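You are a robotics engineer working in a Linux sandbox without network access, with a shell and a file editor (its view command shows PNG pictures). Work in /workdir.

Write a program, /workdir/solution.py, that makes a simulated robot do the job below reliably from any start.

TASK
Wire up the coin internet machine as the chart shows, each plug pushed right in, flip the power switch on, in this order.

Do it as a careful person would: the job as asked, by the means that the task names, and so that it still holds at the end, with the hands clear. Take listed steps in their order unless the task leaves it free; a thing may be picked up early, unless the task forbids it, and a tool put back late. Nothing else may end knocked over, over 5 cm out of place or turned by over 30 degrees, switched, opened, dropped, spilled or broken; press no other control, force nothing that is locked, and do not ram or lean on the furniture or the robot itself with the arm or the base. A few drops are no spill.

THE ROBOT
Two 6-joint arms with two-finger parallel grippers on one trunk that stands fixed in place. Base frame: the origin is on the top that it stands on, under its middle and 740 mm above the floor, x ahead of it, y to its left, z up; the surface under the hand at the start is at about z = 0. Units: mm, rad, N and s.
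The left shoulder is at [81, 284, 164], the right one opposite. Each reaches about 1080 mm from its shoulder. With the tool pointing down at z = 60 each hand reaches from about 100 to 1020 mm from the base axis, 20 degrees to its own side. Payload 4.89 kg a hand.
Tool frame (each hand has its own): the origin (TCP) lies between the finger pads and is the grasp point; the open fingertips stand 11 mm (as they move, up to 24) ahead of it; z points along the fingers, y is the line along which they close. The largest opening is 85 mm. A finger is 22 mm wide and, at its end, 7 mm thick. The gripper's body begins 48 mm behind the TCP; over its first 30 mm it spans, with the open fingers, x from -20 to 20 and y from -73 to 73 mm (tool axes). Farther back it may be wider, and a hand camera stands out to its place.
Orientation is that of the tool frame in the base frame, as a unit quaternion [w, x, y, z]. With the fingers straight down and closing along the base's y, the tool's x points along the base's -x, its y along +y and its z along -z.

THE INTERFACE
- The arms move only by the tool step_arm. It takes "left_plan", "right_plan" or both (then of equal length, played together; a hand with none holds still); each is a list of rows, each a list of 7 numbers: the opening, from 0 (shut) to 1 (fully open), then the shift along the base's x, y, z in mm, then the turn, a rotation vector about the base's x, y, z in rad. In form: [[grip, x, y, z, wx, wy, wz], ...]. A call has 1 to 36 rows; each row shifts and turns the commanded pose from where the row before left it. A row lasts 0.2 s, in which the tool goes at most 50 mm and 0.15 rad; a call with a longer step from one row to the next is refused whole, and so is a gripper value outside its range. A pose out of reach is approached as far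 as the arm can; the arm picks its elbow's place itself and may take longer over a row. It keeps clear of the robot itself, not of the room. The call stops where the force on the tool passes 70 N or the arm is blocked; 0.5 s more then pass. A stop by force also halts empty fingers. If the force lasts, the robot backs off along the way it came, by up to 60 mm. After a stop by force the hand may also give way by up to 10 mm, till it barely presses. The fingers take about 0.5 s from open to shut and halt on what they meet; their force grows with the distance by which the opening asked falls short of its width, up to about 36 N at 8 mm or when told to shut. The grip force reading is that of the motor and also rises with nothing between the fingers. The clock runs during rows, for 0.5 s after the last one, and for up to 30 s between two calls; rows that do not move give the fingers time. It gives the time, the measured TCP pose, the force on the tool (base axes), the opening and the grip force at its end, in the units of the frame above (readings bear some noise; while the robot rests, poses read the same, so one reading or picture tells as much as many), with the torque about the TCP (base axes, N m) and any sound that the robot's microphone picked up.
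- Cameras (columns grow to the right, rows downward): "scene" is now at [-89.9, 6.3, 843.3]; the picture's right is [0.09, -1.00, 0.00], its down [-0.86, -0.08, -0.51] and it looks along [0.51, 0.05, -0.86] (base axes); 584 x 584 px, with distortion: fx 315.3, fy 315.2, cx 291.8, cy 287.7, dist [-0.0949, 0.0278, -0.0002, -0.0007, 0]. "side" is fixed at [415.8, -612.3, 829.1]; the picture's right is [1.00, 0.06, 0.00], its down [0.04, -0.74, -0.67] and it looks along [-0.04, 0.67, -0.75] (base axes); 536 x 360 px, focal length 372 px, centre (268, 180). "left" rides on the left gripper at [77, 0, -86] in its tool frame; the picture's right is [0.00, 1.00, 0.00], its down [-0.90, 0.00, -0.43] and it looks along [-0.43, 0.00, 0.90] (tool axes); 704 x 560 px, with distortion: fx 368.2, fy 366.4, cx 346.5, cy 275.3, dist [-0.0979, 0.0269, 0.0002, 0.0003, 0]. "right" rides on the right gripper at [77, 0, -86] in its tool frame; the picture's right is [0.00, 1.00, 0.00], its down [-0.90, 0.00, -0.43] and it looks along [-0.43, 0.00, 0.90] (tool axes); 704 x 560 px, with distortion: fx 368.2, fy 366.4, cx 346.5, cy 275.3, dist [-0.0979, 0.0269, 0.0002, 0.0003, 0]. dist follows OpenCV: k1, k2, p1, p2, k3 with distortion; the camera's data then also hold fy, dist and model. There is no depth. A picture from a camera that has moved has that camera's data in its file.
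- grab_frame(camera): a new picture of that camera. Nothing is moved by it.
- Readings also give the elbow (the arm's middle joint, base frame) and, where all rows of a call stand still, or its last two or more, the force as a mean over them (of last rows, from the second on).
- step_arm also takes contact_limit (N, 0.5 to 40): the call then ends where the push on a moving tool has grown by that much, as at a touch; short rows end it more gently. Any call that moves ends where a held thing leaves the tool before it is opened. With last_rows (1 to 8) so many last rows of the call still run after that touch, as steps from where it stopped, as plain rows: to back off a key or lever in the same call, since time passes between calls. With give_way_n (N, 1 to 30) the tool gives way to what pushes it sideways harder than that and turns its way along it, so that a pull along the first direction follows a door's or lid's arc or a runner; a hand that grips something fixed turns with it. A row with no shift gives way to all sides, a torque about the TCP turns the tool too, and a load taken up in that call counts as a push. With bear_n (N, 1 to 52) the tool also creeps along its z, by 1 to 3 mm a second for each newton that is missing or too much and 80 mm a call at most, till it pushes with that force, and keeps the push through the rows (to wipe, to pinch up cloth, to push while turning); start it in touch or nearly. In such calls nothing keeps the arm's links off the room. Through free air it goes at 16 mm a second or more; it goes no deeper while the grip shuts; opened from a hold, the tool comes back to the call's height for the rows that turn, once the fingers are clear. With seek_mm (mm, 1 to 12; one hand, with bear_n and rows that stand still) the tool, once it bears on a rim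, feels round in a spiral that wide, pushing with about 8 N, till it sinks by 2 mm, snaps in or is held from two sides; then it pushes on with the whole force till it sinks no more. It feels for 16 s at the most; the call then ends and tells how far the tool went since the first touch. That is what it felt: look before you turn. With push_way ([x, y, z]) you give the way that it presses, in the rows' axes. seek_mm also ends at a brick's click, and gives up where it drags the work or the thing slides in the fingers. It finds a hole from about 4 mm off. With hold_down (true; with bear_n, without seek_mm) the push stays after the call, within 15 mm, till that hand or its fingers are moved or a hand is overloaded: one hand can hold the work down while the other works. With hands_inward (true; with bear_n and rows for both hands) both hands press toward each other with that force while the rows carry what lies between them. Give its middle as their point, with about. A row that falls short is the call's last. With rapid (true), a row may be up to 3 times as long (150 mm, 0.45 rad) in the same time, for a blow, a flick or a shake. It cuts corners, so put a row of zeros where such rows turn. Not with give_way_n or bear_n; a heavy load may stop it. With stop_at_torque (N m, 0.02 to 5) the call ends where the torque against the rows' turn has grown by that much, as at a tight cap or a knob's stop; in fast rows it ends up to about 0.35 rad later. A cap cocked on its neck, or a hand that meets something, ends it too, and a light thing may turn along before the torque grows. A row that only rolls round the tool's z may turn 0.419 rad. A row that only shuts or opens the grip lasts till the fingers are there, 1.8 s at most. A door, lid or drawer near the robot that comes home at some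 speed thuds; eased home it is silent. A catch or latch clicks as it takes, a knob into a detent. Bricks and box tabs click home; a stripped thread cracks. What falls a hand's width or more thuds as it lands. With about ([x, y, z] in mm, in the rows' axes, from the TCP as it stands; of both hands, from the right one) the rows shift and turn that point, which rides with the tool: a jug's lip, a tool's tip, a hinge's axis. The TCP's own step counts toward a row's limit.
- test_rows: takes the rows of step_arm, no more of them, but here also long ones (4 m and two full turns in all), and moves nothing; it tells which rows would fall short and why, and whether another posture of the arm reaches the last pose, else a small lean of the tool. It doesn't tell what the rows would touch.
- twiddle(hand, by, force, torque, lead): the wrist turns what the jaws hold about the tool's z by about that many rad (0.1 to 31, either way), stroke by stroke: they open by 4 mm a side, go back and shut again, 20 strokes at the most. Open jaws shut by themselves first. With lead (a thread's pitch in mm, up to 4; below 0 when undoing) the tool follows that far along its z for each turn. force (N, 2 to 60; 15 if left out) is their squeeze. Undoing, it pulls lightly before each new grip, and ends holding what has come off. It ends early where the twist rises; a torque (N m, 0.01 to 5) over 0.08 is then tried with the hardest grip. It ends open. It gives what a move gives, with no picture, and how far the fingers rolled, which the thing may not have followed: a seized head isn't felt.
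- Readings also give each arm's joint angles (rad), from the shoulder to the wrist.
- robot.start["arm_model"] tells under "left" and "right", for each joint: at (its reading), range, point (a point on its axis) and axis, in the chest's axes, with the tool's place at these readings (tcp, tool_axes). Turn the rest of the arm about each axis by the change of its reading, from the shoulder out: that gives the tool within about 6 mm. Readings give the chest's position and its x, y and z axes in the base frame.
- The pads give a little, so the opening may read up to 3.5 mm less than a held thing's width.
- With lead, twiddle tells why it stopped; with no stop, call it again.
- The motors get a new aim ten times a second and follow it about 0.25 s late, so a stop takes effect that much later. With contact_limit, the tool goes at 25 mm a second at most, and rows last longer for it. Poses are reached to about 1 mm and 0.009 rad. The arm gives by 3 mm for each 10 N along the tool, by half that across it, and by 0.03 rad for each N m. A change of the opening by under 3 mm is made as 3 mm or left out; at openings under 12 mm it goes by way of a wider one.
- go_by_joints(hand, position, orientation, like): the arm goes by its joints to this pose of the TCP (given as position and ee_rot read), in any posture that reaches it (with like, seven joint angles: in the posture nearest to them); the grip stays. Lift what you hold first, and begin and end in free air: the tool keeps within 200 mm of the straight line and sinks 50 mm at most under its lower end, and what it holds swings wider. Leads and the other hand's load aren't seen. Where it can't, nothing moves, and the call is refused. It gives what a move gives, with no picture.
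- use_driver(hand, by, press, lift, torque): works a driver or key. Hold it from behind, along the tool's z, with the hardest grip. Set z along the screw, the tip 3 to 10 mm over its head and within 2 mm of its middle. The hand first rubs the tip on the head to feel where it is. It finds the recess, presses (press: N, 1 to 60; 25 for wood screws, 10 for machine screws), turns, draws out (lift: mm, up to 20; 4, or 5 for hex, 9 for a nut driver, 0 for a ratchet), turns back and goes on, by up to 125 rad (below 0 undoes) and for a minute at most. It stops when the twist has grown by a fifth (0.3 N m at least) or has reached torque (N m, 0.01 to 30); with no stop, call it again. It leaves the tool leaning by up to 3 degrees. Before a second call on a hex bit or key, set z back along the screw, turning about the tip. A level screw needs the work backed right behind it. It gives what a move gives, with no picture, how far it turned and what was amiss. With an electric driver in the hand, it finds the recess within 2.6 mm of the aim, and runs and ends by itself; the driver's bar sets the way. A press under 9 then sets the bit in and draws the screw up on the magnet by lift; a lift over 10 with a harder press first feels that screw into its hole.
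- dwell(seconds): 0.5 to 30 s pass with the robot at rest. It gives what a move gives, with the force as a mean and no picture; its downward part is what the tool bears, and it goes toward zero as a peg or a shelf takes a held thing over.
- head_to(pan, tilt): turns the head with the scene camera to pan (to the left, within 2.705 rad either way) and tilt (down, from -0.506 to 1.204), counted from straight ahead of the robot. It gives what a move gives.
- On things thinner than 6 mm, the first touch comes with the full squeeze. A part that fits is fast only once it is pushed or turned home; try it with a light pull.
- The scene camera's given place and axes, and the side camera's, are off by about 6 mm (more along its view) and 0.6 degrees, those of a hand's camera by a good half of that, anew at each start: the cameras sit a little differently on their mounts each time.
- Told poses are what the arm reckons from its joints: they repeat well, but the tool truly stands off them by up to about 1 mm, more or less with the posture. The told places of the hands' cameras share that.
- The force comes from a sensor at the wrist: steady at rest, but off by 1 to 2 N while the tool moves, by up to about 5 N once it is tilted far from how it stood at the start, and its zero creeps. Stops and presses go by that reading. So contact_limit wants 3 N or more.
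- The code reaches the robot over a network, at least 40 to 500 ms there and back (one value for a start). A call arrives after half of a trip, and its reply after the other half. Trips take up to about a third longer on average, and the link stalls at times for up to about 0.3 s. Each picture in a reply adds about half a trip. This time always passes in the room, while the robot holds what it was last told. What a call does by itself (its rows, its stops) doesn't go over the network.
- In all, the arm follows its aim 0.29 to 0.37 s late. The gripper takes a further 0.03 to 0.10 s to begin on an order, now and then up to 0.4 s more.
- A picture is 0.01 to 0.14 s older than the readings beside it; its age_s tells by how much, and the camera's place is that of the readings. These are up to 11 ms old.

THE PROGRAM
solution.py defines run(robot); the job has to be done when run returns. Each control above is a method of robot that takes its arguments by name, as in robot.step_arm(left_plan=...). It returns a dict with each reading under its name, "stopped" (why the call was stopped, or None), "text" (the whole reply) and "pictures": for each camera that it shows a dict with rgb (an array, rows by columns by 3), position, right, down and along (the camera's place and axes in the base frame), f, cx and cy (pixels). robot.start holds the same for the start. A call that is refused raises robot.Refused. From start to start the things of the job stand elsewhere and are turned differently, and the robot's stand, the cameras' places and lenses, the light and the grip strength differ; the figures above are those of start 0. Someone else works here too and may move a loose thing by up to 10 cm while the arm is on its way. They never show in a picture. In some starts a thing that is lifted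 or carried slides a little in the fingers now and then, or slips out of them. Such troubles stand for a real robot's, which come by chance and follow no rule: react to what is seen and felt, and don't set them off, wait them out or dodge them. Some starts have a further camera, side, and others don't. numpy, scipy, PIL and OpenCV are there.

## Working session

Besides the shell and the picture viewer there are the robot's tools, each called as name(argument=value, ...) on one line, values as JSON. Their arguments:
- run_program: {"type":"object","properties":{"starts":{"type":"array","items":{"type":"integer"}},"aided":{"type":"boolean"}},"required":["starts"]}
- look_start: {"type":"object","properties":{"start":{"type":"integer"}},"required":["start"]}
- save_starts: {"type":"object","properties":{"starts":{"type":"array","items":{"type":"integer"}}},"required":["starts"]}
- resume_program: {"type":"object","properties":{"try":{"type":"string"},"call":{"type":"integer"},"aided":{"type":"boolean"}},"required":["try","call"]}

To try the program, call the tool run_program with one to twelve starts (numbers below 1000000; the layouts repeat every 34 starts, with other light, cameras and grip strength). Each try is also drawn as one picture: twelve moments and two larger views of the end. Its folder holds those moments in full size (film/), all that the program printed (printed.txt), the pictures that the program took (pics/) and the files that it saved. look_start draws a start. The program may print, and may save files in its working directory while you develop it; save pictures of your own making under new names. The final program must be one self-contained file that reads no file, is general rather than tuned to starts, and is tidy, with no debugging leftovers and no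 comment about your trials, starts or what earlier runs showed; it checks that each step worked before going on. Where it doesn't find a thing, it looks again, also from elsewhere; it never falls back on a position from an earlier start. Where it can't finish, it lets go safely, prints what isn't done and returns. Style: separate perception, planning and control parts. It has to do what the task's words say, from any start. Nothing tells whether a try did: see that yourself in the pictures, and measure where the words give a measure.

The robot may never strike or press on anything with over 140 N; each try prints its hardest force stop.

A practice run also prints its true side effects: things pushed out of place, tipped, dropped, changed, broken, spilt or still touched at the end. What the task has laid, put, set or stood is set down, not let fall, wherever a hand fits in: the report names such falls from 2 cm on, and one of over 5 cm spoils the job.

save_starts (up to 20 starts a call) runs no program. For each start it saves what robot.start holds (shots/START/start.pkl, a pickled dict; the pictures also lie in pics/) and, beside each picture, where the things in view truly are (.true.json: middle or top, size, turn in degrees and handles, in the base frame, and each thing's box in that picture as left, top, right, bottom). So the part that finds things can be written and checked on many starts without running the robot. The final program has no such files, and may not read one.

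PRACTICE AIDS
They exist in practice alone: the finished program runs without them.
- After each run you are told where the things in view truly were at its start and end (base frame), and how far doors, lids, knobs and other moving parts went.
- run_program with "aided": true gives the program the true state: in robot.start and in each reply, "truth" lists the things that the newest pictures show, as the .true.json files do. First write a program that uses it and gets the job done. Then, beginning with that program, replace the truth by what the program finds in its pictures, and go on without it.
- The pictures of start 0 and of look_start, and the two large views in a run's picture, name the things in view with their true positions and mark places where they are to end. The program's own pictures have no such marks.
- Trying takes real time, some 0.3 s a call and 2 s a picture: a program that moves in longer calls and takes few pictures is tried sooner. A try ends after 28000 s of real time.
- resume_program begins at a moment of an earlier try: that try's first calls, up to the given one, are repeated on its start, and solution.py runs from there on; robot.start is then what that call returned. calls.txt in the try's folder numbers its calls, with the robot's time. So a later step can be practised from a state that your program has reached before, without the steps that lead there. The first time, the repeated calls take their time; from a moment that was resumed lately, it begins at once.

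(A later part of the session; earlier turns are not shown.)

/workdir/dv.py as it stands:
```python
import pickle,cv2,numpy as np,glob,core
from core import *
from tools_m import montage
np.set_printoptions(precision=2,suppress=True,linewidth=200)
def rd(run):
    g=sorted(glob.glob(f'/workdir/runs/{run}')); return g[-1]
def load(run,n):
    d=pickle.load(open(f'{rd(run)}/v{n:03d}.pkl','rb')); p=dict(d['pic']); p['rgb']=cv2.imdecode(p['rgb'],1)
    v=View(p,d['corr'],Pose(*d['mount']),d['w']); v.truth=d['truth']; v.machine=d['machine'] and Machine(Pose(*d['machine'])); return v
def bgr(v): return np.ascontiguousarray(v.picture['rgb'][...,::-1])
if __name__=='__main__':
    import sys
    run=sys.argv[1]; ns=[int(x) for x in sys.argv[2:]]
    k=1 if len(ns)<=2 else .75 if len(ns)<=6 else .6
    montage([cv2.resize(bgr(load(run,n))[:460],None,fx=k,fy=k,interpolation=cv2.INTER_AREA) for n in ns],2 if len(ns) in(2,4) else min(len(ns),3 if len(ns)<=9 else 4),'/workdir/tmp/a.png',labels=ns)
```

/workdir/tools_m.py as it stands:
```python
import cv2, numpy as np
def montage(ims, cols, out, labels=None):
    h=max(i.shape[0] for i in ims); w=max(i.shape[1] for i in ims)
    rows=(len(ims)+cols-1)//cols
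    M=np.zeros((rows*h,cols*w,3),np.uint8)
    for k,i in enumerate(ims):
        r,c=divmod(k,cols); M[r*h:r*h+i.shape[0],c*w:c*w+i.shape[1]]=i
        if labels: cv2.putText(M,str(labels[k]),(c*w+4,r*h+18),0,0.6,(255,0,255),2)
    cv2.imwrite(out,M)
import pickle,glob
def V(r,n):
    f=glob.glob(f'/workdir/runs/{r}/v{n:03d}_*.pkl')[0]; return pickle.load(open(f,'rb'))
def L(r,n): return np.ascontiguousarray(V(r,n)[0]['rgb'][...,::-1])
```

```bash
cd /workdir && ls && wc -l core.py devwrap.py dv.py && sed -n 1,420p core.py
```

```text
__pycache__
ba0.py
ba1.py
cam.py
core.py
devlib.py
devwrap.py
dv.py
pics
runs
shots
solution.py
start0
t_det.py
tmp
tools_m.py
 1247 core.py
   76 devwrap.py
   15 dv.py
 1338 total
"""Wires up the coin internet machine as its chart shows, then switches it on.

Lengths are in mm, forces in N, and angles in degrees unless they are rotation vectors.
A plug's frame lies in the middle of its body: x toward the pin, y across the width, z up.
The machine's frame lies on the table under the 12 V socket: x into the boxes, y to the left.
"""
import itertools
from dataclasses import dataclass

import cv2
import numpy as np
from scipy import ndimage
from scipy.optimize import least_squares
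from scipy.spatial.transform import Rotation

# ======================================================================================
# The job and the shapes of its things
# ======================================================================================

CHART = {
    "grey": ("coin PULSE", "timer COIN"),
    "red": ("timer POWER", "supply 5 V"),
    "yellow": ("timer NET", "router LAN"),
    "green": ("supply 12 V", "router POWER"),
}
SOCKETS = {
    "coin PULSE": (355, "jack"),
    "timer COIN": (255, "jack"),
    "timer POWER": (200, "barrel"),
    "timer NET": (145, "net"),
    "supply 5 V": (55, "barrel"),
    "supply 12 V": (0, "barrel"),
    "supply 19 V": (-55, "barrel"),
    "router LAN": (-145, "net"),
    "router WAN": (-200, "net"),
    "router POWER": (-255, "barrel"),
}
SOCKET_HEIGHT = 40.0
CASES = {
    "coin": ((0, 330, 0), (95, 420, 140)),
    "timer": ((0, 117, 0), (100, 283, 80)),
    "supply": ((0, -82, 0), (100, 82, 80)),
    "router": ((0, -284, 0), (100, -116, 78)),
    "switch": ((25, -18, 80), (45, 18, 112)),
    "left antenna": ((80, -140, 78), (115, -95, 205)),
    "right antenna": ((80, -305, 78), (115, -260, 205)),
    "chart": ((145, -170, 0), (340, 370, 330)),
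}
SWITCH_PIVOT = np.array([35.0, 0.0, 82.0])
SWITCH_LEVER, SWITCH_THROW, KNOB_RADIUS = 24.0, 25.0, 6.0

BODY = np.array([14.0, 8.0, 7.0])
BODY_ROUNDING = 2.5
BOOT_LENGTH = 10.0
PIN_LENGTH = {"grey": 14.0, "red": 10.0, "yellow": 13.0, "green": 10.0}
CORD_SPAN = {"grey": 220.0, "red": 230.0, "yellow": 330.0, "green": 290.0}

FINGERTIP = 24.0
FINGER_HALF_WIDTH = 11.0
FULL_OPENING = 85.0
OPENING = 28.0
ARM_GIVE = 0.3
SIDES = {"left": 1.0, "right": -1.0}


class Setback(Exception):
    """A step did not work out; the job looks again and goes on from there."""


# ======================================================================================
# Geometry
# ======================================================================================

def turn(axis, degrees):
    return Rotation.from_euler(axis, degrees, degrees=True).as_matrix()


def pointing_down(tilt=0.0, yaw=0.0):
    """Tool axes with the fingers down and leaning ahead by tilt."""
    return turn("z", yaw) @ turn("y", -tilt) @ np.diag([-1.0, 1.0, -1.0])


def grid(*axes):
    return np.stack(np.meshgrid(*axes, indexing="ij"), -1).astype(float)


class Pose:
    def __init__(self, p=(0, 0, 0), R=np.eye(3)):
        self.p = np.array(p, float)
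        self.R = np.array(R, float)

    def __matmul__(self, other):
        return Pose(self.p + self.R @ other.p, self.R @ other.R)

    def inverse(self):
        return Pose(-self.R.T @ self.p, self.R.T)

    def place(self, points):
        return np.asarray(points, float) @ self.R.T + self.p

    def local(self, points):
        return (np.asarray(points, float) - self.p) @ self.R

    def shifted(self, x=0.0, y=0.0, z=0.0):
        """Moved along the outer frame's axes."""
        return Pose(self.p + (x, y, z), self.R)

    def ahead(self, x=0.0, y=0.0, z=0.0):
        """Moved along its own axes."""
        return Pose(self.place((x, y, z)), self.R)

    def varied(self, change):
        return self @ Pose(change[:3], Rotation.from_rotvec(change[3:]).as_matrix())

    def raised_to(self, height):
        return self.shifted(z=max(0.0, height - self.p[2]))

    def towards(self, other, share):
        swing = Rotation.from_matrix(other.R @ self.R.T).as_rotvec()
        return Pose(self.p + share * (other.p - self.p),
                    Rotation.from_rotvec(share * swing).as_matrix() @ self.R)

    def distance(self, other):
        return float(np.linalg.norm(other.p - self.p))

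    def angle(self, other):
        return float(np.degrees(Rotation.from_matrix(other.R @ self.R.T).magnitude()))

    @property
    def heading(self):
        """Turn about the vertical, read from the y axis, which stays level."""
        return float(np.degrees(np.arctan2(-self.R[0, 1], self.R[1, 1])))


def lying(x, y, heading):
    return Pose((x, y, BODY[2]), turn("z", heading))


class Block:
    def __init__(self, pose, low, high):
        low, high = np.array(low, float), np.array(high, float)
        self.pose = pose.ahead(*(low + high) / 2)
        self.half = (high - low) / 2

    def distance(self, points):
        gaps = np.abs(self.pose.local(points)) - self.half
        return np.linalg.norm(np.maximum(gaps, 0), axis=-1) + np.minimum(gaps.max(-1), 0)

    def entry(self, origin, rays, margin=0.0):
        """How far each ray runs before it enters the block; infinite where it misses."""
        start, half = self.pose.local(origin), self.half + margin
        inverse = 1 / (rays @ self.pose.R + 1e-9)
        a, b = (-half - start) * inverse, (half - start) * inverse
        near, far = np.minimum(a, b).max(-1), np.maximum(a, b).min(-1)
        return np.where((near < far) & (far > 0), near, np.inf)

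    def lattice(self, spacing):
        axes = [np.linspace(-h, h, int(np.ceil(2 * h / spacing)) + 1) for h in self.half]
        points = grid(*axes).reshape(-1, 3)
        return self.pose.place(points[(np.abs(points) > self.half - 1e-6).any(1)])


class Machine:
    def __init__(self, pose):
        self.pose = pose
        self.blocks = {name: Block(pose, *case) for name, case in CASES.items()}

    def socket(self, name):
        return self.pose.ahead(0, SOCKETS[name][0], SOCKET_HEIGHT)

    def seat(self, name):
        """Pose of a plug that is right in."""
        return self.socket(name).ahead(-BODY[0])

    def knob(self, on):
        lever = turn("x", SWITCH_THROW if on else -SWITCH_THROW) @ (0, 0, SWITCH_LEVER)
        return self.pose.place(SWITCH_PIVOT + lever)


def finger_blocks(opening):
    """Fingers and knuckles in the tool's frame."""
    gap, width = opening / 2, FINGER_HALF_WIDTH
    parts = [(width, gap, gap + 7.5, 18, FINGERTIP), (width, gap, gap + 14.5, -15, 18),
             (15, gap, gap + 34, -30, -15), (20, gap, 50 + gap / 2, -48, -30)]
    return [Block(Pose(), (-x, min(s * inner, s * outer), back), (x, max(s * inner, s * outer), front))
            for x, inner, outer, back, front in parts for s in (1, -1)]


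PALM = Block(Pose(), (-20, -70, -85), (20, 70, -48))
HAND_REAR = (PALM, Block(Pose(), (-39, -39, -170), (39, 39, -78)),
             Block(Pose(), (39, -25, -130), (100, 25, -70)),
             Block(Pose(), (-55, -55, -300), (55, 55, -170)))


# ======================================================================================
# Perception
# ======================================================================================

def ramp(values, low, high):
    return np.clip((values - low) / (high - low), 0, 1)


class View:
    """A picture with its camera; a hand's view also knows where the tool stood."""

    def __init__(self, picture, correction=np.zeros(6), mount=None, opening=OPENING):
        self.picture, self.mount, self.opening = picture, mount, opening
        self.rgb = np.asarray(picture["rgb"], np.float32)
        self.told = self.pose_of(picture)
        self.focal = np.array([picture["f"], picture.get("fy", picture["f"])], float)
        self.centre = np.array([picture["cx"], picture["cy"]], float)
        self.lens = np.array(picture.get("dist", np.zeros(5)), float)
        self.camera = self.told.varied(correction)
        self.tool = None if mount is None else self.told @ mount.inverse()
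        self.maps = {}

    @staticmethod
    def pose_of(picture):
        axes = np.array([picture["right"], picture["down"], picture["along"]], float).T
        return Pose(picture["position"], Rotation.from_matrix(axes).as_matrix())

    def corrected(self, correction):
        return View(self.picture, correction, self.mount, self.opening)

    def project(self, points, camera=None):
        local = (camera or self.camera).local(points)
        flat = local[..., :2] / np.maximum(local[..., 2:], 1.0)
        x, y = np.moveaxis(np.clip(flat, -4, 4), -1, 0)
        k1, k2, p1, p2, k3 = self.lens
        r2 = x * x + y * y
        radial = 1 + r2 * (k1 + r2 * (k2 + r2 * k3))
        bent = (x * radial + 2 * p1 * x * y + p2 * (r2 + 2 * x * x),
                y * radial + p1 * (r2 + 2 * y * y) + 2 * p2 * x * y)
        return np.stack(bent, -1) * self.focal + self.centre

    def rays(self, pixels):
        matrix = np.array([[self.focal[0], 0, self.centre[0]], [0, self.focal[1], self.centre[1]], [0, 0, 1]])
        flat = cv2.undistortPoints(np.asarray(pixels, float).reshape(-1, 1, 2), matrix, self.lens)[:, 0]
        rays = np.c_[flat, np.ones(len(flat))] @ self.camera.R.T
        return rays / np.linalg.norm(rays, axis=1, keepdims=True)

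    def on_level(self, pixels, height):
        rays = self.rays(pixels)
        return self.camera.p + rays * ((height - self.camera.p[2]) / np.minimum(rays[:, 2:], -1e-3))

    def sample(self, image, points):
        pixels = self.project(points)
        return ndimage.map_coordinates(image, [pixels[..., 1], pixels[..., 0]], order=1)

    def own_hand(self):
        return [] if self.tool is None else [
            Block(self.tool @ part.pose, -part.half, part.half) for part in [*finger_blocks(self.opening), PALM]]

    def shows(self, points, blocks=(), margin=2.0, border=3):
        """Which points lie in the picture and not behind the fingers or the given blocks."""
        offsets = np.asarray(points, float) - self.camera.p
        ranges = np.linalg.norm(offsets, axis=-1)
        pixels = self.project(points)
        seen = ((pixels > border) & (pixels < np.array(self.rgb.shape[1::-1]) - 1 - border)).all(-1)
        for block in [*blocks, *self.own_hand()]:
            seen &= block.entry(self.camera.p, offsets / ranges[..., None], margin) > ranges
        return seen

    def colour(self, name):
        """A map that is about 1 on things of that colour and 0 elsewhere."""
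        if not self.maps:
            self.maps = colour_maps(self.rgb)
        return self.maps[name]


def colour_maps(rgb):
    smooth = cv2.GaussianBlur(rgb, (0, 0), 0.6) + 6
    brightest, dimmest = smooth.max(2), smooth.min(2)
    plain = (dimmest > 0.68 * brightest) & (brightest > 0.4 * np.percentile(brightest, 90))
    white = np.median(smooth[plain] / brightest[plain][:, None], axis=0)
    r, g, b = np.moveaxis(smooth / white, -1, 0)
    top = np.maximum(np.maximum(r, g), b) + 6
    maps = {
        "red": ramp((r - 1.25 * np.maximum(g, b)) / top, 0.0, 0.42) * ramp(b / g, 0.5, 0.65),
        "yellow": ramp((np.minimum(0.85 * r, g) - b) / top, 0.06, 0.5) * ramp(g / r, 0.5, 0.62),
        "green": ramp((g - np.maximum(r, b)) / top, 0.06, 0.4),
        "blue": ramp((b - np.maximum(r, g)) / top, 0.15, 0.4),
    }
    vivid = ndimage.maximum_filter(sum(maps.values()), 3) > 0.12
    blueness = np.log(b / np.sqrt(r * g))
    table = np.where(vivid | ~plain, 0, blueness)[::4, ::4]
    coded = np.uint8(np.clip(table * 400 + 128, 0, 255))
    ground = cv2.resize((cv2.medianBlur(coded, 29) - np.float32(128)) / 400, rgb.shape[1::-1])
    maps["grey"] = np.where(vivid, 0, np.clip((blueness - ground) / 0.12, -0.5, 1.5))
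    maps["light"] = smooth.mean(2)
    return {name: image.astype(np.float32) for name, image in maps.items()}


def find_machine(views):
    """A rough pose of the machine from the blue timer case, or None."""
    low, high = (np.array(corner, float) for corner in CASES["timer"])
    middle = np.array([*(low + high)[:2] / 2, high[2]])
    top = grid(np.linspace(3, high[0] - 3, 9), np.linspace(low[1] + 3, high[1] - 3, 13), [high[2]]).reshape(-1, 3)
    around = grid([-45, -30, high[0] + 5, high[0] + 15], np.linspace(low[1], high[1], 9), [high[2]]).reshape(-1, 3)
    beside = grid(np.linspace(10, high[0], 9), [low[1] - 8, high[1] + 8], [high[2]]).reshape(-1, 3)
    outside = np.vstack([around, beside])
    best, best_score = None, 0.45
    for view in views:
        labels, count = ndimage.label(ndimage.binary_opening(view.colour("blue") > 0.7, iterations=2))
        if not count:
            continue
        rows, columns = np.nonzero(labels == np.argmax(np.bincount(labels.ravel())[1:]) + 1)
        guess = np.median(view.on_level(np.c_[columns, rows], high[2]), axis=0) - middle
        origins = guess + grid(np.arange(-60, 61, 3), np.arange(-60, 61, 3), [0]).reshape(-1, 1, 3)

        def blueness(points):
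            return np.where(view.shows(points), view.sample(view.colour("blue"), points), 0.4).mean(1)

        scores = blueness(origins + top) - blueness(origins + outside)
        if scores.max() > best_score:
            best, best_score = origins[scores.argmax(), 0], scores.max()
    return None if best is None else Machine(Pose(best))


def find_hole(view, socket, kind, reach, upper_part=False):
    """The middle of a socket's hole on the machine's face, or None."""
    step, radius = 0.25, 7.5 if upper_part and kind != "net" else 8.5 if upper_part else 10.0

    def square(half):
        return np.arange(-half, half + step / 2, step)

    z, y = np.moveaxis(grid(square(radius), square(radius)), -1, 0)
    outside = {"jack": np.hypot(y, z) - 2.2, "barrel": np.hypot(y, z) - 3.2,
               "net": np.maximum(abs(y) - 6.3, abs(z) - 4.4)}[kind]
    used = (np.hypot(y, z) <= radius) & ((z > -2.5) | (not upper_part))
    span = square(radius + reach)
    face = socket.place(grid([0], span, span)[0].transpose(1, 0, 2))
    match = cv2.matchTemplate(view.sample(view.colour("light"), face), np.float32(ramp(outside, -0.6, 0.6)),
                              cv2.TM_CCOEFF_NORMED, mask=np.float32(used))
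    match = np.nan_to_num(match, posinf=0, neginf=0)
    row, column = np.unravel_index(match.argmax(), match.shape)
    if match.max() < 0.8 or not (0 < row < len(match) - 1 and 0 < column < len(match) - 1):
        return None
    return socket.place((0, column * step - reach, row * step - reach))


def calibrate(views, machine):
    """A hand camera's mounting error and the machine's pose, from the sockets that it sees."""
    correction = np.zeros(6)
    for reach, enough in ((25, 4), (8, 7)):
        sightings = []
        for view in (view.corrected(correction) for view in views):
            for name, (offset, kind) in SOCKETS.items():
                socket = machine.socket(name)
                hole = find_hole(view, socket, kind, reach) if view.shows(socket.p, margin=6, border=25) else None
                if hole is not None:
                    sightings.append((view, (0, offset, SOCKET_HEIGHT), view.project(hole)))
        if len(sightings) < enough:
            raise Setback("too few sockets are in sight")

        def errors(x):
            pose = Pose(x[6:9], turn("z", x[9]))
            misses = [view.project(pose.place(point), view.told.varied(x[:6])) - pixel
                      for view, point, pixel in sightings]
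            return np.r_[np.ravel(misses) / 0.4, x[:3] / 4, x[3:6] / 0.008, x[8] / 0.4]

        start = np.r_[correction, machine.pose.p, machine.pose.heading]
        fit = least_squares(errors, start, loss="soft_l1", x_scale="jac")
        correction, machine = fit.x[:6], Machine(Pose(fit.x[6:9], turn("z", fit.x[9])))
    if np.median(np.abs(fit.fun[:2 * len(sightings)])) > 1.5:
        raise Setback("the sockets do not fit the machine")
    return correction, machine


def plug_surface():
    """Points that span the rounded body and the conical boot."""
    outward = grid(*[(0, 0.5, 1)] * 3).reshape(-1, 3)
    outward = outward[outward.max(1) == 1]
    corner = BODY - BODY_ROUNDING + BODY_ROUNDING * outward / np.linalg.norm(outward, axis=1, keepdims=True)
    body = (grid(*[(-1, 1)] * 3).reshape(-1, 1, 3) * corner).reshape(-1, 3)
    angles = np.linspace(0, 2 * np.pi, 12, endpoint=False)
    boot = [np.c_[np.full(12, x), r * np.cos(angles), r * np.sin(angles)]
            for x, r in ((-BODY[0], 4.4), (-BODY[0] - BOOT_LENGTH, 2.9))]
    return body, np.vstack(boot)


PLUG_PARTS = plug_surface()


def hull_distance(pixels, corners):
    """Signed distance of pixels from the convex outline of the corners."""
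    hull = corners[cv2.convexHull(np.float32(corners), returnPoints=False)[:, 0]]
    edges = np.roll(hull, -1, 0) - hull
    normals = edges[:, ::-1] * (1, -1) / (np.linalg.norm(edges, axis=1, keepdims=True) + 1e-9)
    return (pixels @ normals.T - (hull * normals).sum(1)).max(1)


def outline_distance(view, plug, pixels):
    return np.minimum(*(hull_distance(pixels, view.project(plug.place(part))) for part in PLUG_PARTS))


class Patch:
    """The pixels of one view around a plug that can tell the plug from its ground."""

    def __init__(self, view, colour, plug, machine, band, held):
        self.view = view
        span = view.camera.distance(plug)
        scale = view.focal[0] / span
        corners = view.project(plug.place(np.vstack(PLUG_PARTS)))
        low = np.maximum(corners.min(0) - band * scale - 3, 0).astype(int)
        high = np.minimum(corners.max(0) + band * scale + 3, np.array(view.rgb.shape[1::-1]) - 1).astype(int)
        pixels = grid(np.arange(low[0], high[0] + 1), np.arange(low[1], high[1] + 1)).reshape(-1, 2)
        outside = outline_distance(view, plug, pixels)
        near = np.abs(outside) < band * scale + 2
        self.pixels, self.shown, self.contrast = pixels[:0], 0.0, 0.0
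        if near.sum() < 60:
            return
        pixels, outside = pixels[near], outside[near]
        index = tuple(pixels[:, ::-1].astype(int).T)
        usable = sum(view.colour(other)[index] for other in CHART if other not in (colour, "grey")) < 0.15
        rays = view.rays(pixels)
        cord = Block(plug, (-45, -5, -5), (-BODY[0] - BOOT_LENGTH - 1, 5, 5))
        pin = Block(plug, (BODY[0], -3, -3), (BODY[0] + PIN_LENGTH[colour], 3, 3))
        for block in (cord, pin) if colour == "grey" else (cord,):
            usable &= np.isinf(block.entry(view.camera.p, rays)) | (outside < -1)
```

```bash
cd /workdir && sed -n 420,830p core.py
```

```text
            usable &= np.isinf(block.entry(view.camera.p, rays)) | (outside < -1)
        if not held:
            for block in view.own_hand():
                usable &= np.isinf(block.entry(view.camera.p, rays, 2))
            for name, block in machine.blocks.items():
                alike = colour == "grey" and name in ("coin", "supply")
                usable &= block.entry(view.camera.p, rays, 2) >= (np.inf if alike else span - 12)
        values = view.colour(colour)[index]
        inner, outer = usable & (outside < -1), usable & (outside > 1)
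        if min(inner.sum(), outer.sum()) < 15:
            return
        ground, level = np.median(values[outer]), np.median(values[inner])
        self.shown = inner.sum() / (outside < -1).sum()
        self.contrast = level - ground
        self.pixels = pixels[usable]
        self.cover = ramp(values[usable], ground, ground + max(self.contrast, 0.5))

    def misfit(self, plug):
        if not len(self.pixels):
            return np.zeros(0)
        return 0.5 - 0.5 * np.tanh(outline_distance(self.view, plug, self.pixels) / 1.1) - self.cover


ON_TABLE, IN_SPACE, IN_HAND = (0, 1, 5), (0, 1, 2, 3, 4, 5), (0, 1)
FIT_SCALE = np.array([1, 1, 1, 0.06, 0.04, 0.04])


def fit_plug(views, colour, plug, machine, free, held=False):
    """Fits a plug's outline in the given degrees of freedom; gives its pose and a match from 0 to 1."""
    free = list(free)

    def varied(x):
        change = np.zeros(6)
        change[free] = x * FIT_SCALE[free]
        return plug.varied(change)

    x = np.zeros(len(free))
    for band in (5.0, 3.0):
        patches = [Patch(view, colour, varied(x), machine, band, held) for view in views]
        x = least_squares(lambda x: np.concatenate([0.08 * x, *(patch.misfit(varied(x)) for patch in patches)]),
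                          x, jac=lambda x: slopes(patches, varied, x), loss="soft_l1", f_scale=0.3,
                          max_nfev=20, xtol=1e-3, ftol=1e-4).x
    plug = varied(x)
    matches = [0.0 if patch.shown < 0.4 or patch.contrast < 0.4 else 1 - 2 * np.abs(patch.misfit(plug)).mean()
               for patch in patches]
    return plug, float(min(matches))


def slopes(patches, varied, x, step=0.05):
    def misfits(at):
        return np.concatenate([0.08 * at, *(patch.misfit(varied(at)) for patch in patches)])

    here = misfits(x)
    return np.column_stack([(misfits(x + step * unit) - here) / step for unit in np.eye(len(x))])


PLUG_INSIDE = np.vstack([grid((-11, -5, 0, 5, 11), (-5, 0, 5), [2]).reshape(-1, 3),
                         grid((-17, -20, -23, -27, -31), [0], [0]).reshape(-1, 3)])
PLUG_AROUND = np.vstack([grid((-20, -10, 0, 10), (-13, 13), [0]).reshape(-1, 3),
                         grid((21, 27, 33), (-4, 0, 4), [0]).reshape(-1, 3),
                         grid((-22, -28), (-8, 8), [0]).reshape(-1, 3)])


def match_plug(view, colour, spot, machine):
    """The best plug lying within a few mm of a spot, with its match."""
    centres = spot[:2] + grid(*[np.arange(-6, 7, 2)] * 2).reshape(-1, 2)
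    headings = np.arange(-180, 180, 10)
    image = np.clip(view.colour(colour), 0, 1)

    def cover(pattern):
        turned = np.stack([pattern @ turn("z", heading).T for heading in headings])
        return view.sample(image, np.c_[centres, np.full(len(centres), BODY[2])][:, None, None] + turned).mean(-1)

    scores = cover(PLUG_INSIDE) - 0.7 * cover(PLUG_AROUND)
    centre, heading = np.unravel_index(scores.argmax(), scores.shape)
    if scores.max() < 0.3:
        return None, 0.0
    return fit_plug([view], colour, lying(*centres[centre], headings[heading]), machine, ON_TABLE)


class TableMap:
    """A view spread out over the table, with what is hidden left out."""

    STEP = 2.0

    def __init__(self, view, machine):
        self.view, self.machine = view, machine
        self.points = grid(np.arange(90, 640, self.STEP), np.arange(-660, 660, self.STEP), [BODY[2]])[:, :, 0]
        self.seen = view.shows(self.points, machine.blocks.values())

    def spread(self, colour):
        return self.view.sample(self.view.colour(colour), self.points) * self.seen

    def plugs(self, colour, near=None):
        """The plugs of a colour that lie in view, each with its match, the best first."""
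        image = self.spread(colour)
        blobs = ndimage.uniform_filter(np.minimum(image, 1), 6) - 0.6 * ndimage.uniform_filter(image, 24)
        peaks = (blobs == ndimage.maximum_filter(blobs, 11)) & (blobs > 0.4)
        spots = self.points[peaks][np.argsort(-blobs[peaks])]
        if near is not None:
            spots = spots[np.linalg.norm(spots - near, axis=1) < 30]
        found = []
        for plug, match in sorted((match_plug(self.view, colour, spot, self.machine) for spot in spots[:6]),
                                  key=lambda result: -result[1]):
            if match > 0.6 and all(plug.distance(other) > 14 for other, _ in found):
                found.append((plug, match))
        return found

    def cord(self, colour):
        """The points of the table that a lead covers."""
        image = self.spread(colour)
        if colour == "grey":
            image = ndimage.white_tophat(ndimage.gaussian_filter(image, 0.5), 11)
        labels, _ = ndimage.label(image > 0.45, np.ones((3, 3)))
        return self.points[(labels > 0) & (np.bincount(labels.ravel())[labels] > 12)]


def seat_gap(view, colour, seat, machine):
    """How far a plug stands out of its seat; None if it is not there."""
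    fits = [fit_plug([view], colour, seat.ahead(-out), machine, IN_HAND) for out in (0, 7)]
    plug, match = max(fits, key=lambda fit: fit[1])
    x, y, _ = seat.local(plug.p)
    return -x if match > 0.5 and abs(y) < 4 and -x < PIN_LENGTH[colour] else None


def switch_is_on(view, machine):
    """Which way the red knob leans; None if that cannot be seen."""
    patch = grid(*[(-2, 0, 2)] * 3).reshape(-1, 3)
    off, on = (view.sample(view.colour("red"), machine.knob(state) + patch).mean() for state in (False, True))
    return None if abs(on - off) < 0.3 else bool(on > off)


# ======================================================================================
# Planning
# ======================================================================================

STAND_OFF = 12.0
CARRY_HEIGHT = 62.0
HOVER_HEIGHT = 95.0
SAFE_HEIGHT = 260.0
LOW_GAP, HIGH_GAP = 1.8, 5.2
HAND_POINTS = {}


def hand_points(opening):
    if opening not in HAND_POINTS:
        HAND_POINTS[opening] = np.vstack([part.lattice(7) for part in finger_blocks(opening)[:4]]
                                         + [part.lattice(14) for part in [*finger_blocks(opening)[4:], *HAND_REAR]])
    return HAND_POINTS[opening]


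def clearance(tool, opening, blocks):
    points = tool.place(hand_points(opening))
    near = [block for block in blocks if block.distance(tool.p) < 330]
    return min((float(block.distance(points).min()) for block in near), default=np.inf)


def path_is_clear(poses, opening, blocks, margin):
    for start, end in zip(poses, poses[1:]):
        count = int(max(start.distance(end) / 20, start.angle(end) / 8)) + 1
        least = min(margin, clearance(start, opening, blocks) - 1, clearance(end, opening, blocks) - 1)
        if any(clearance(start.towards(end, k / count), opening, blocks) < least for k in range(1, count)):
            return False
    return True


def station(side):
    """A pose high over the hand's half of the table, with the camera looking straight down."""
    return Pose((400, 240 * SIDES[side], 340), pointing_down(-25))


def parking(side):
    return Pose((420, 520 * SIDES[side], 380), pointing_down())


def long_way_round(start, goal):
    """Poses that turn the tool to the goal the other way about the vertical."""
    short = (goal.heading - start.heading + 180) % 360 - 180
    swing = short - np.copysign(360, short)
    return [Pose(start.p + k / 3 * (goal.p - start.p), pointing_down(0, start.heading + k / 3 * swing)) for k in (1, 2)]


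def routes(side, start, goal):
    """Ways through free air, the shortest first."""
    up, over = start.raised_to(SAFE_HEIGHT), goal.raised_to(SAFE_HEIGHT)
    hub = Pose((400, 130 * SIDES[side], SAFE_HEIGHT + 20), pointing_down())
    yield [goal]
    yield [start.raised_to(goal.p[2]), goal.raised_to(start.p[2]), goal]
    yield [up, over, goal]
    if start.angle(goal) > 50:
        yield [up, *long_way_round(up, over), over, goal]
    yield [up, hub, over, goal]
    yield [hub, goal]


def lookouts(side, spot, height):
    """Tool poses from which the camera looks down on a spot, the nearest first."""
    above = Pose((spot[0] + 68, spot[1], height), pointing_down(-25))
    return [above.towards(station(side), share) for share in (0, 0.2, 0.4, 0.7, 1)]


def socket_lookouts(side, machine, attempt):
    """Three tool poses that show the middle sockets from different angles and ranges."""
    s, face = SIDES[side], machine.pose.p[0]
    y = -s * 50 * attempt
    return [Pose((face - 110, y + s * 60, 200), pointing_down(10)),
            Pose((face - 70, y + s * 90, 110), pointing_down(28, -20 * s)),
            Pose((face - 70, y + s * 20, 110), pointing_down(25, 25 * s))]


@dataclass
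class Grasp:
    """A way to take a plug. A direct one leads to the socket, the others to a free spot."""
    side: str
    direct: bool
    lean: float
    slide: float
    gap: float
    opening: float
    flipped: bool = False
    cost: float = 0.0
    spot: Pose = None

    @property
    def hold(self):
        """The tool's pose in the plug's frame."""
        axes = turn("y", -self.lean) @ pointing_down(0, 180 if self.flipped else 0)
        height = self.gap - BODY[2] + FINGER_HALF_WIDTH * abs(np.sin(np.radians(self.lean)))
        return Pose((self.slide, 0, height), axes).ahead(z=-FINGERTIP)

    def way_down(self, plug):
        """The tool's poses over the plug, just short of it and around it."""
        tool = plug @ self.hold
        return [tool.ahead(z=-45).raised_to(HOVER_HEIGHT), tool.ahead(z=-22), tool]

    def way_on(self, plug, seat, colour):
        """The plug's poses from where it lies to the front of its socket, or to the free spot."""
        if not self.direct:
            return [*way_up(plug, seat), self.spot.raised_to(CARRY_HEIGHT), self.spot.shifted(z=1)]
        front = seat.ahead(-PIN_LENGTH[colour] - STAND_OFF)
        return [*way_up(plug, seat), front.ahead(-8).raised_to(CARRY_HEIGHT), front]


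def way_up(plug, seat):
    """Off the table, out from under the row of sockets and up over the cords."""
    off = plug.shifted(z=6)
    out = off.shifted(*-max(seat.local(plug.p)[0] + 40, 0) * seat.R[:, 0])
    return [off, out, out.raised_to(CARRY_HEIGHT)]


class Surroundings:
    """What lies around a plug: the cases, other plugs, cords on the table and cords in the air."""

    def __init__(self, plug, colour, table, loose, seated):
        self.plug, self.colour, self.table = plug, colour, table
        self.machine = machine = table.machine
        others = [other for other in loose if other is not plug] + [machine.seat(name) for name in seated]
        cords = {name: table.cord(name) for name in CHART}
        for socket, name in seated.items():
            stiff_end = machine.seat(socket).place(grid(np.arange(-70, 10, 2), [0], [BODY[2] - SOCKET_HEIGHT]))
            cords[name] = np.vstack([cords[name], stiff_end.reshape(-1, 3)])
        hanging = set(seated.values())
        self.blocks = [*machine.blocks.values(),
                       *(Block(other, -BODY, BODY + (8, 0, 0)) for other in others if other.distance(plug) < 120)]
        low, high, everything = [np.zeros((0, 3))], [np.zeros((0, 3))], [np.zeros((0, 3))]
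        for name, points in cords.items():
            along, across, _ = np.abs(plug.local(points)).T
            if name == colour:
                points = points[(along > 34) | (across > 15)]
            crosses = name != colour and ((along < 13) & (across < 4)).sum() >= 3
            everything.append(points)
            (high if crosses or name in hanging else low).append(points[np.linalg.norm(points - plug.p, axis=1) < 70])
        self.cords = np.vstack(everything)
        self.low = np.vstack(low) * (1, 1, 0.4)
        self.high = (np.vstack(high)[:, None] + grid([0], [0], (0, 10, 20, 30)).reshape(-1, 3)).reshape(-1, 3)

    def snags(self, grasp):
        """How much cord the fingers would land on or pinch."""
        points = self.high if grasp.gap >= HIGH_GAP else np.vstack([self.high, self.low])
        x, y, z = (self.plug @ grasp.hold).local(points).T
        return int(((abs(x) < FINGER_HALF_WIDTH + 1) & (abs(y) > 8) & (abs(y) < grasp.opening / 2 + 7)
                    & (z < FINGERTIP + 3) & (z > -15)).sum())

    def has_room(self, grasp):
        poses = grasp.way_down(self.plug)
        above_table = poses[-1].place(hand_points(grasp.opening))[:, 2].min() > 0.8
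        return above_table and all(clearance(pose, grasp.opening, self.blocks) > 2.5 for pose in poses)


def grasp_options(around, seat, first_side, failures):
    """Grasps with room for the hand, the most promising first."""
    options = []
    widths = ((OPENING, 0.0), (22.0, 0.6))
    gaps = ((LOW_GAP, 0.0), (HIGH_GAP, 0.8))
    for lean in (15, 10, 20, 5, 0, 27):
        for slide, (gap, a), (opening, b) in itertools.product((-2, -7), gaps, widths):
            cost = abs(lean - 15) / 10 + abs(slide + 2) / 8 + a + b + 5 * failures[True]
            options.append(Grasp(first_side, True, lean, slide, gap, opening, cost=cost))
    for lean, flipped in itertools.product((0, -15, 15, -30, 30, -42, 42), (False, True)):
        for slide, (gap, a), (opening, b) in itertools.product((0, -8, 8, -15, 15), gaps, widths):
            cost = 6 + abs(lean) / 20 + 2 * flipped + abs(slide) / 8 + a + b + 3 * failures[False]
            options.append(Grasp(first_side, False, lean, slide + lean / 8, gap, opening, flipped, cost))
    for grasp in options:
        snags = around.snags(grasp)
        grasp.cost += 9 + snags / 5 if snags > 1 else 0
    other_side = next(side for side in SIDES if side != first_side)
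    options += [Grasp(**{**vars(grasp), "side": other_side, "cost": grasp.cost + 2.5}) for grasp in options]
    tried = set()
    for grasp in sorted(options, key=lambda grasp: grasp.cost):
        kind = (grasp.side, grasp.direct, grasp.lean, grasp.flipped)
        if kind in tried or not around.has_room(grasp):
            continue
        if not grasp.direct or clearance(seat @ grasp.hold, OPENING, around.machine.blocks.values()) > 1.5:
            tried.add(kind)
            yield grasp


def free_spots(around, seat, mate_seat, bases):
    """Places where a plug can be laid to be taken again for its socket, the best first."""
    plug, machine = around.plug, around.machine
    offsets = grid(np.arange(-190, -50, 10), np.arange(-260, 261, 10), [0]).reshape(-1, 3)
    spots = seat.place(offsets) * (1, 1, 0) + (0, 0, BODY[2])
    cost = np.linalg.norm(spots - plug.p, axis=1) + 0.3 * np.linalg.norm(offsets, axis=1)
    cost += 400 * (np.linalg.norm(spots - plug.p, axis=1) < 20)
    cost += 200 * ~around.table.view.shows(spots, machine.blocks.values(), margin=8, border=20)
    for base in bases:
        cost += 6 * np.maximum(0, 335 - np.linalg.norm(spots[:, :2] - base[:2], axis=1))
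    if mate_seat is not None:
        cost += 20 * np.maximum(0, np.linalg.norm(spots - mate_seat.p, axis=1) - CORD_SPAN[around.colour])
    if len(around.cords):
        room = np.linalg.norm(spots[:, None, :2] - around.cords[None, ::2, :2], axis=2).min(1)
        cost += 14 * np.maximum(0, 38 - room)
    chosen = []
    for spot in spots[np.argsort(cost)]:
        if len(chosen) < 3 and all(np.linalg.norm(spot - other) > 35 for other in chosen):
            chosen.append(spot)
    return [lying(*spot[:2], machine.pose.heading) for spot in chosen]


def next_end(colour, plugs, open_sockets, machine):
    """The plug and the socket to join next, so that the lead neither twists nor falls over its other end."""
    seats = {name: machine.seat(name) for name in open_sockets}
    if len(plugs) < 2 or len(seats) < 2:
        return min(itertools.product(plugs, seats), key=lambda pair: pair[0].distance(seats[pair[1]]))
    left, right = sorted(plugs[:2], key=lambda plug: -machine.pose.local(plug.p)[1])
    left_socket, right_socket = CHART[colour]
    if seats[left_socket].distance(right) > seats[right_socket].distance(left):
        return left, left_socket
    return right, right_socket


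# ======================================================================================
# Control
# ======================================================================================

class Arm:
    """One hand with its camera."""

    def __init__(self, robot, side, readings):
        self.robot, self.side, self.readings = robot, side, readings
        self.opening = OPENING
        self.correction = np.zeros(6)
        self.machine = None
        self.way_back = None
        self.mount = self.pose.inverse() @ View.pose_of(robot.start["pictures"][side])
        self.base = np.array(robot.start["arm_model"][side]["point"][0], float)

    @property
    def pose(self):
        w, *xyz = self.readings[self.side + "_ee_rot"]
        return Pose(self.readings[self.side + "_position"], Rotation.from_quat([*xyz, w]).as_matrix())

    @property
    def force(self):
        return np.array(self.readings[self.side + "_contact_force"], float)

    @property
    def width(self):
        return float(self.readings[self.side + "_gripper_width"])

    def look(self):
        picture = self.robot.grab_frame(camera=self.side)["pictures"][self.side]
        return View(picture, self.correction, self.mount, self.width)

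    def play(self, steps, **options):
        """Runs shifts and turns with the present opening; tells whether they ran to their end."""
        for first in range(0, len(steps), 36):
            rows = [[self.opening / FULL_OPENING, *map(float, step)] for step in steps[first:first + 36]]
            self.readings.update(self.robot.step_arm(**{self.side + "_plan": rows}, **options))
            if self.readings["stopped"]:
                return False
        return True

    def steps_through(self, poses, stride, swing=0.14):
        steps = []
        for start, end in zip([self.pose, *poses], poses):
            whole = np.r_[end.p - start.p, Rotation.from_matrix(end.R @ start.R.T).as_rotvec()]
            count = int(max(np.linalg.norm(whole[:3]) / stride, np.linalg.norm(whole[3:]) / swing)) + 1
            steps += [whole / count] * count
        return steps

    def reaches(self, poses):
        rows = [[self.opening / FULL_OPENING, *map(float, step)] for step in self.steps_through(poses, 4000, 2.0)]
        try:
            return "every row is in reach" in self.robot.test_rows(**{self.side + "_plan": rows})["text"]
        except self.robot.Refused:
            return False

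    def follow(self, poses, stride=45.0, touch=None):
        """Goes through the poses; with touch, slowly and only until something resists by that force."""
        options = {} if touch is None else {"contact_limit": touch}
```

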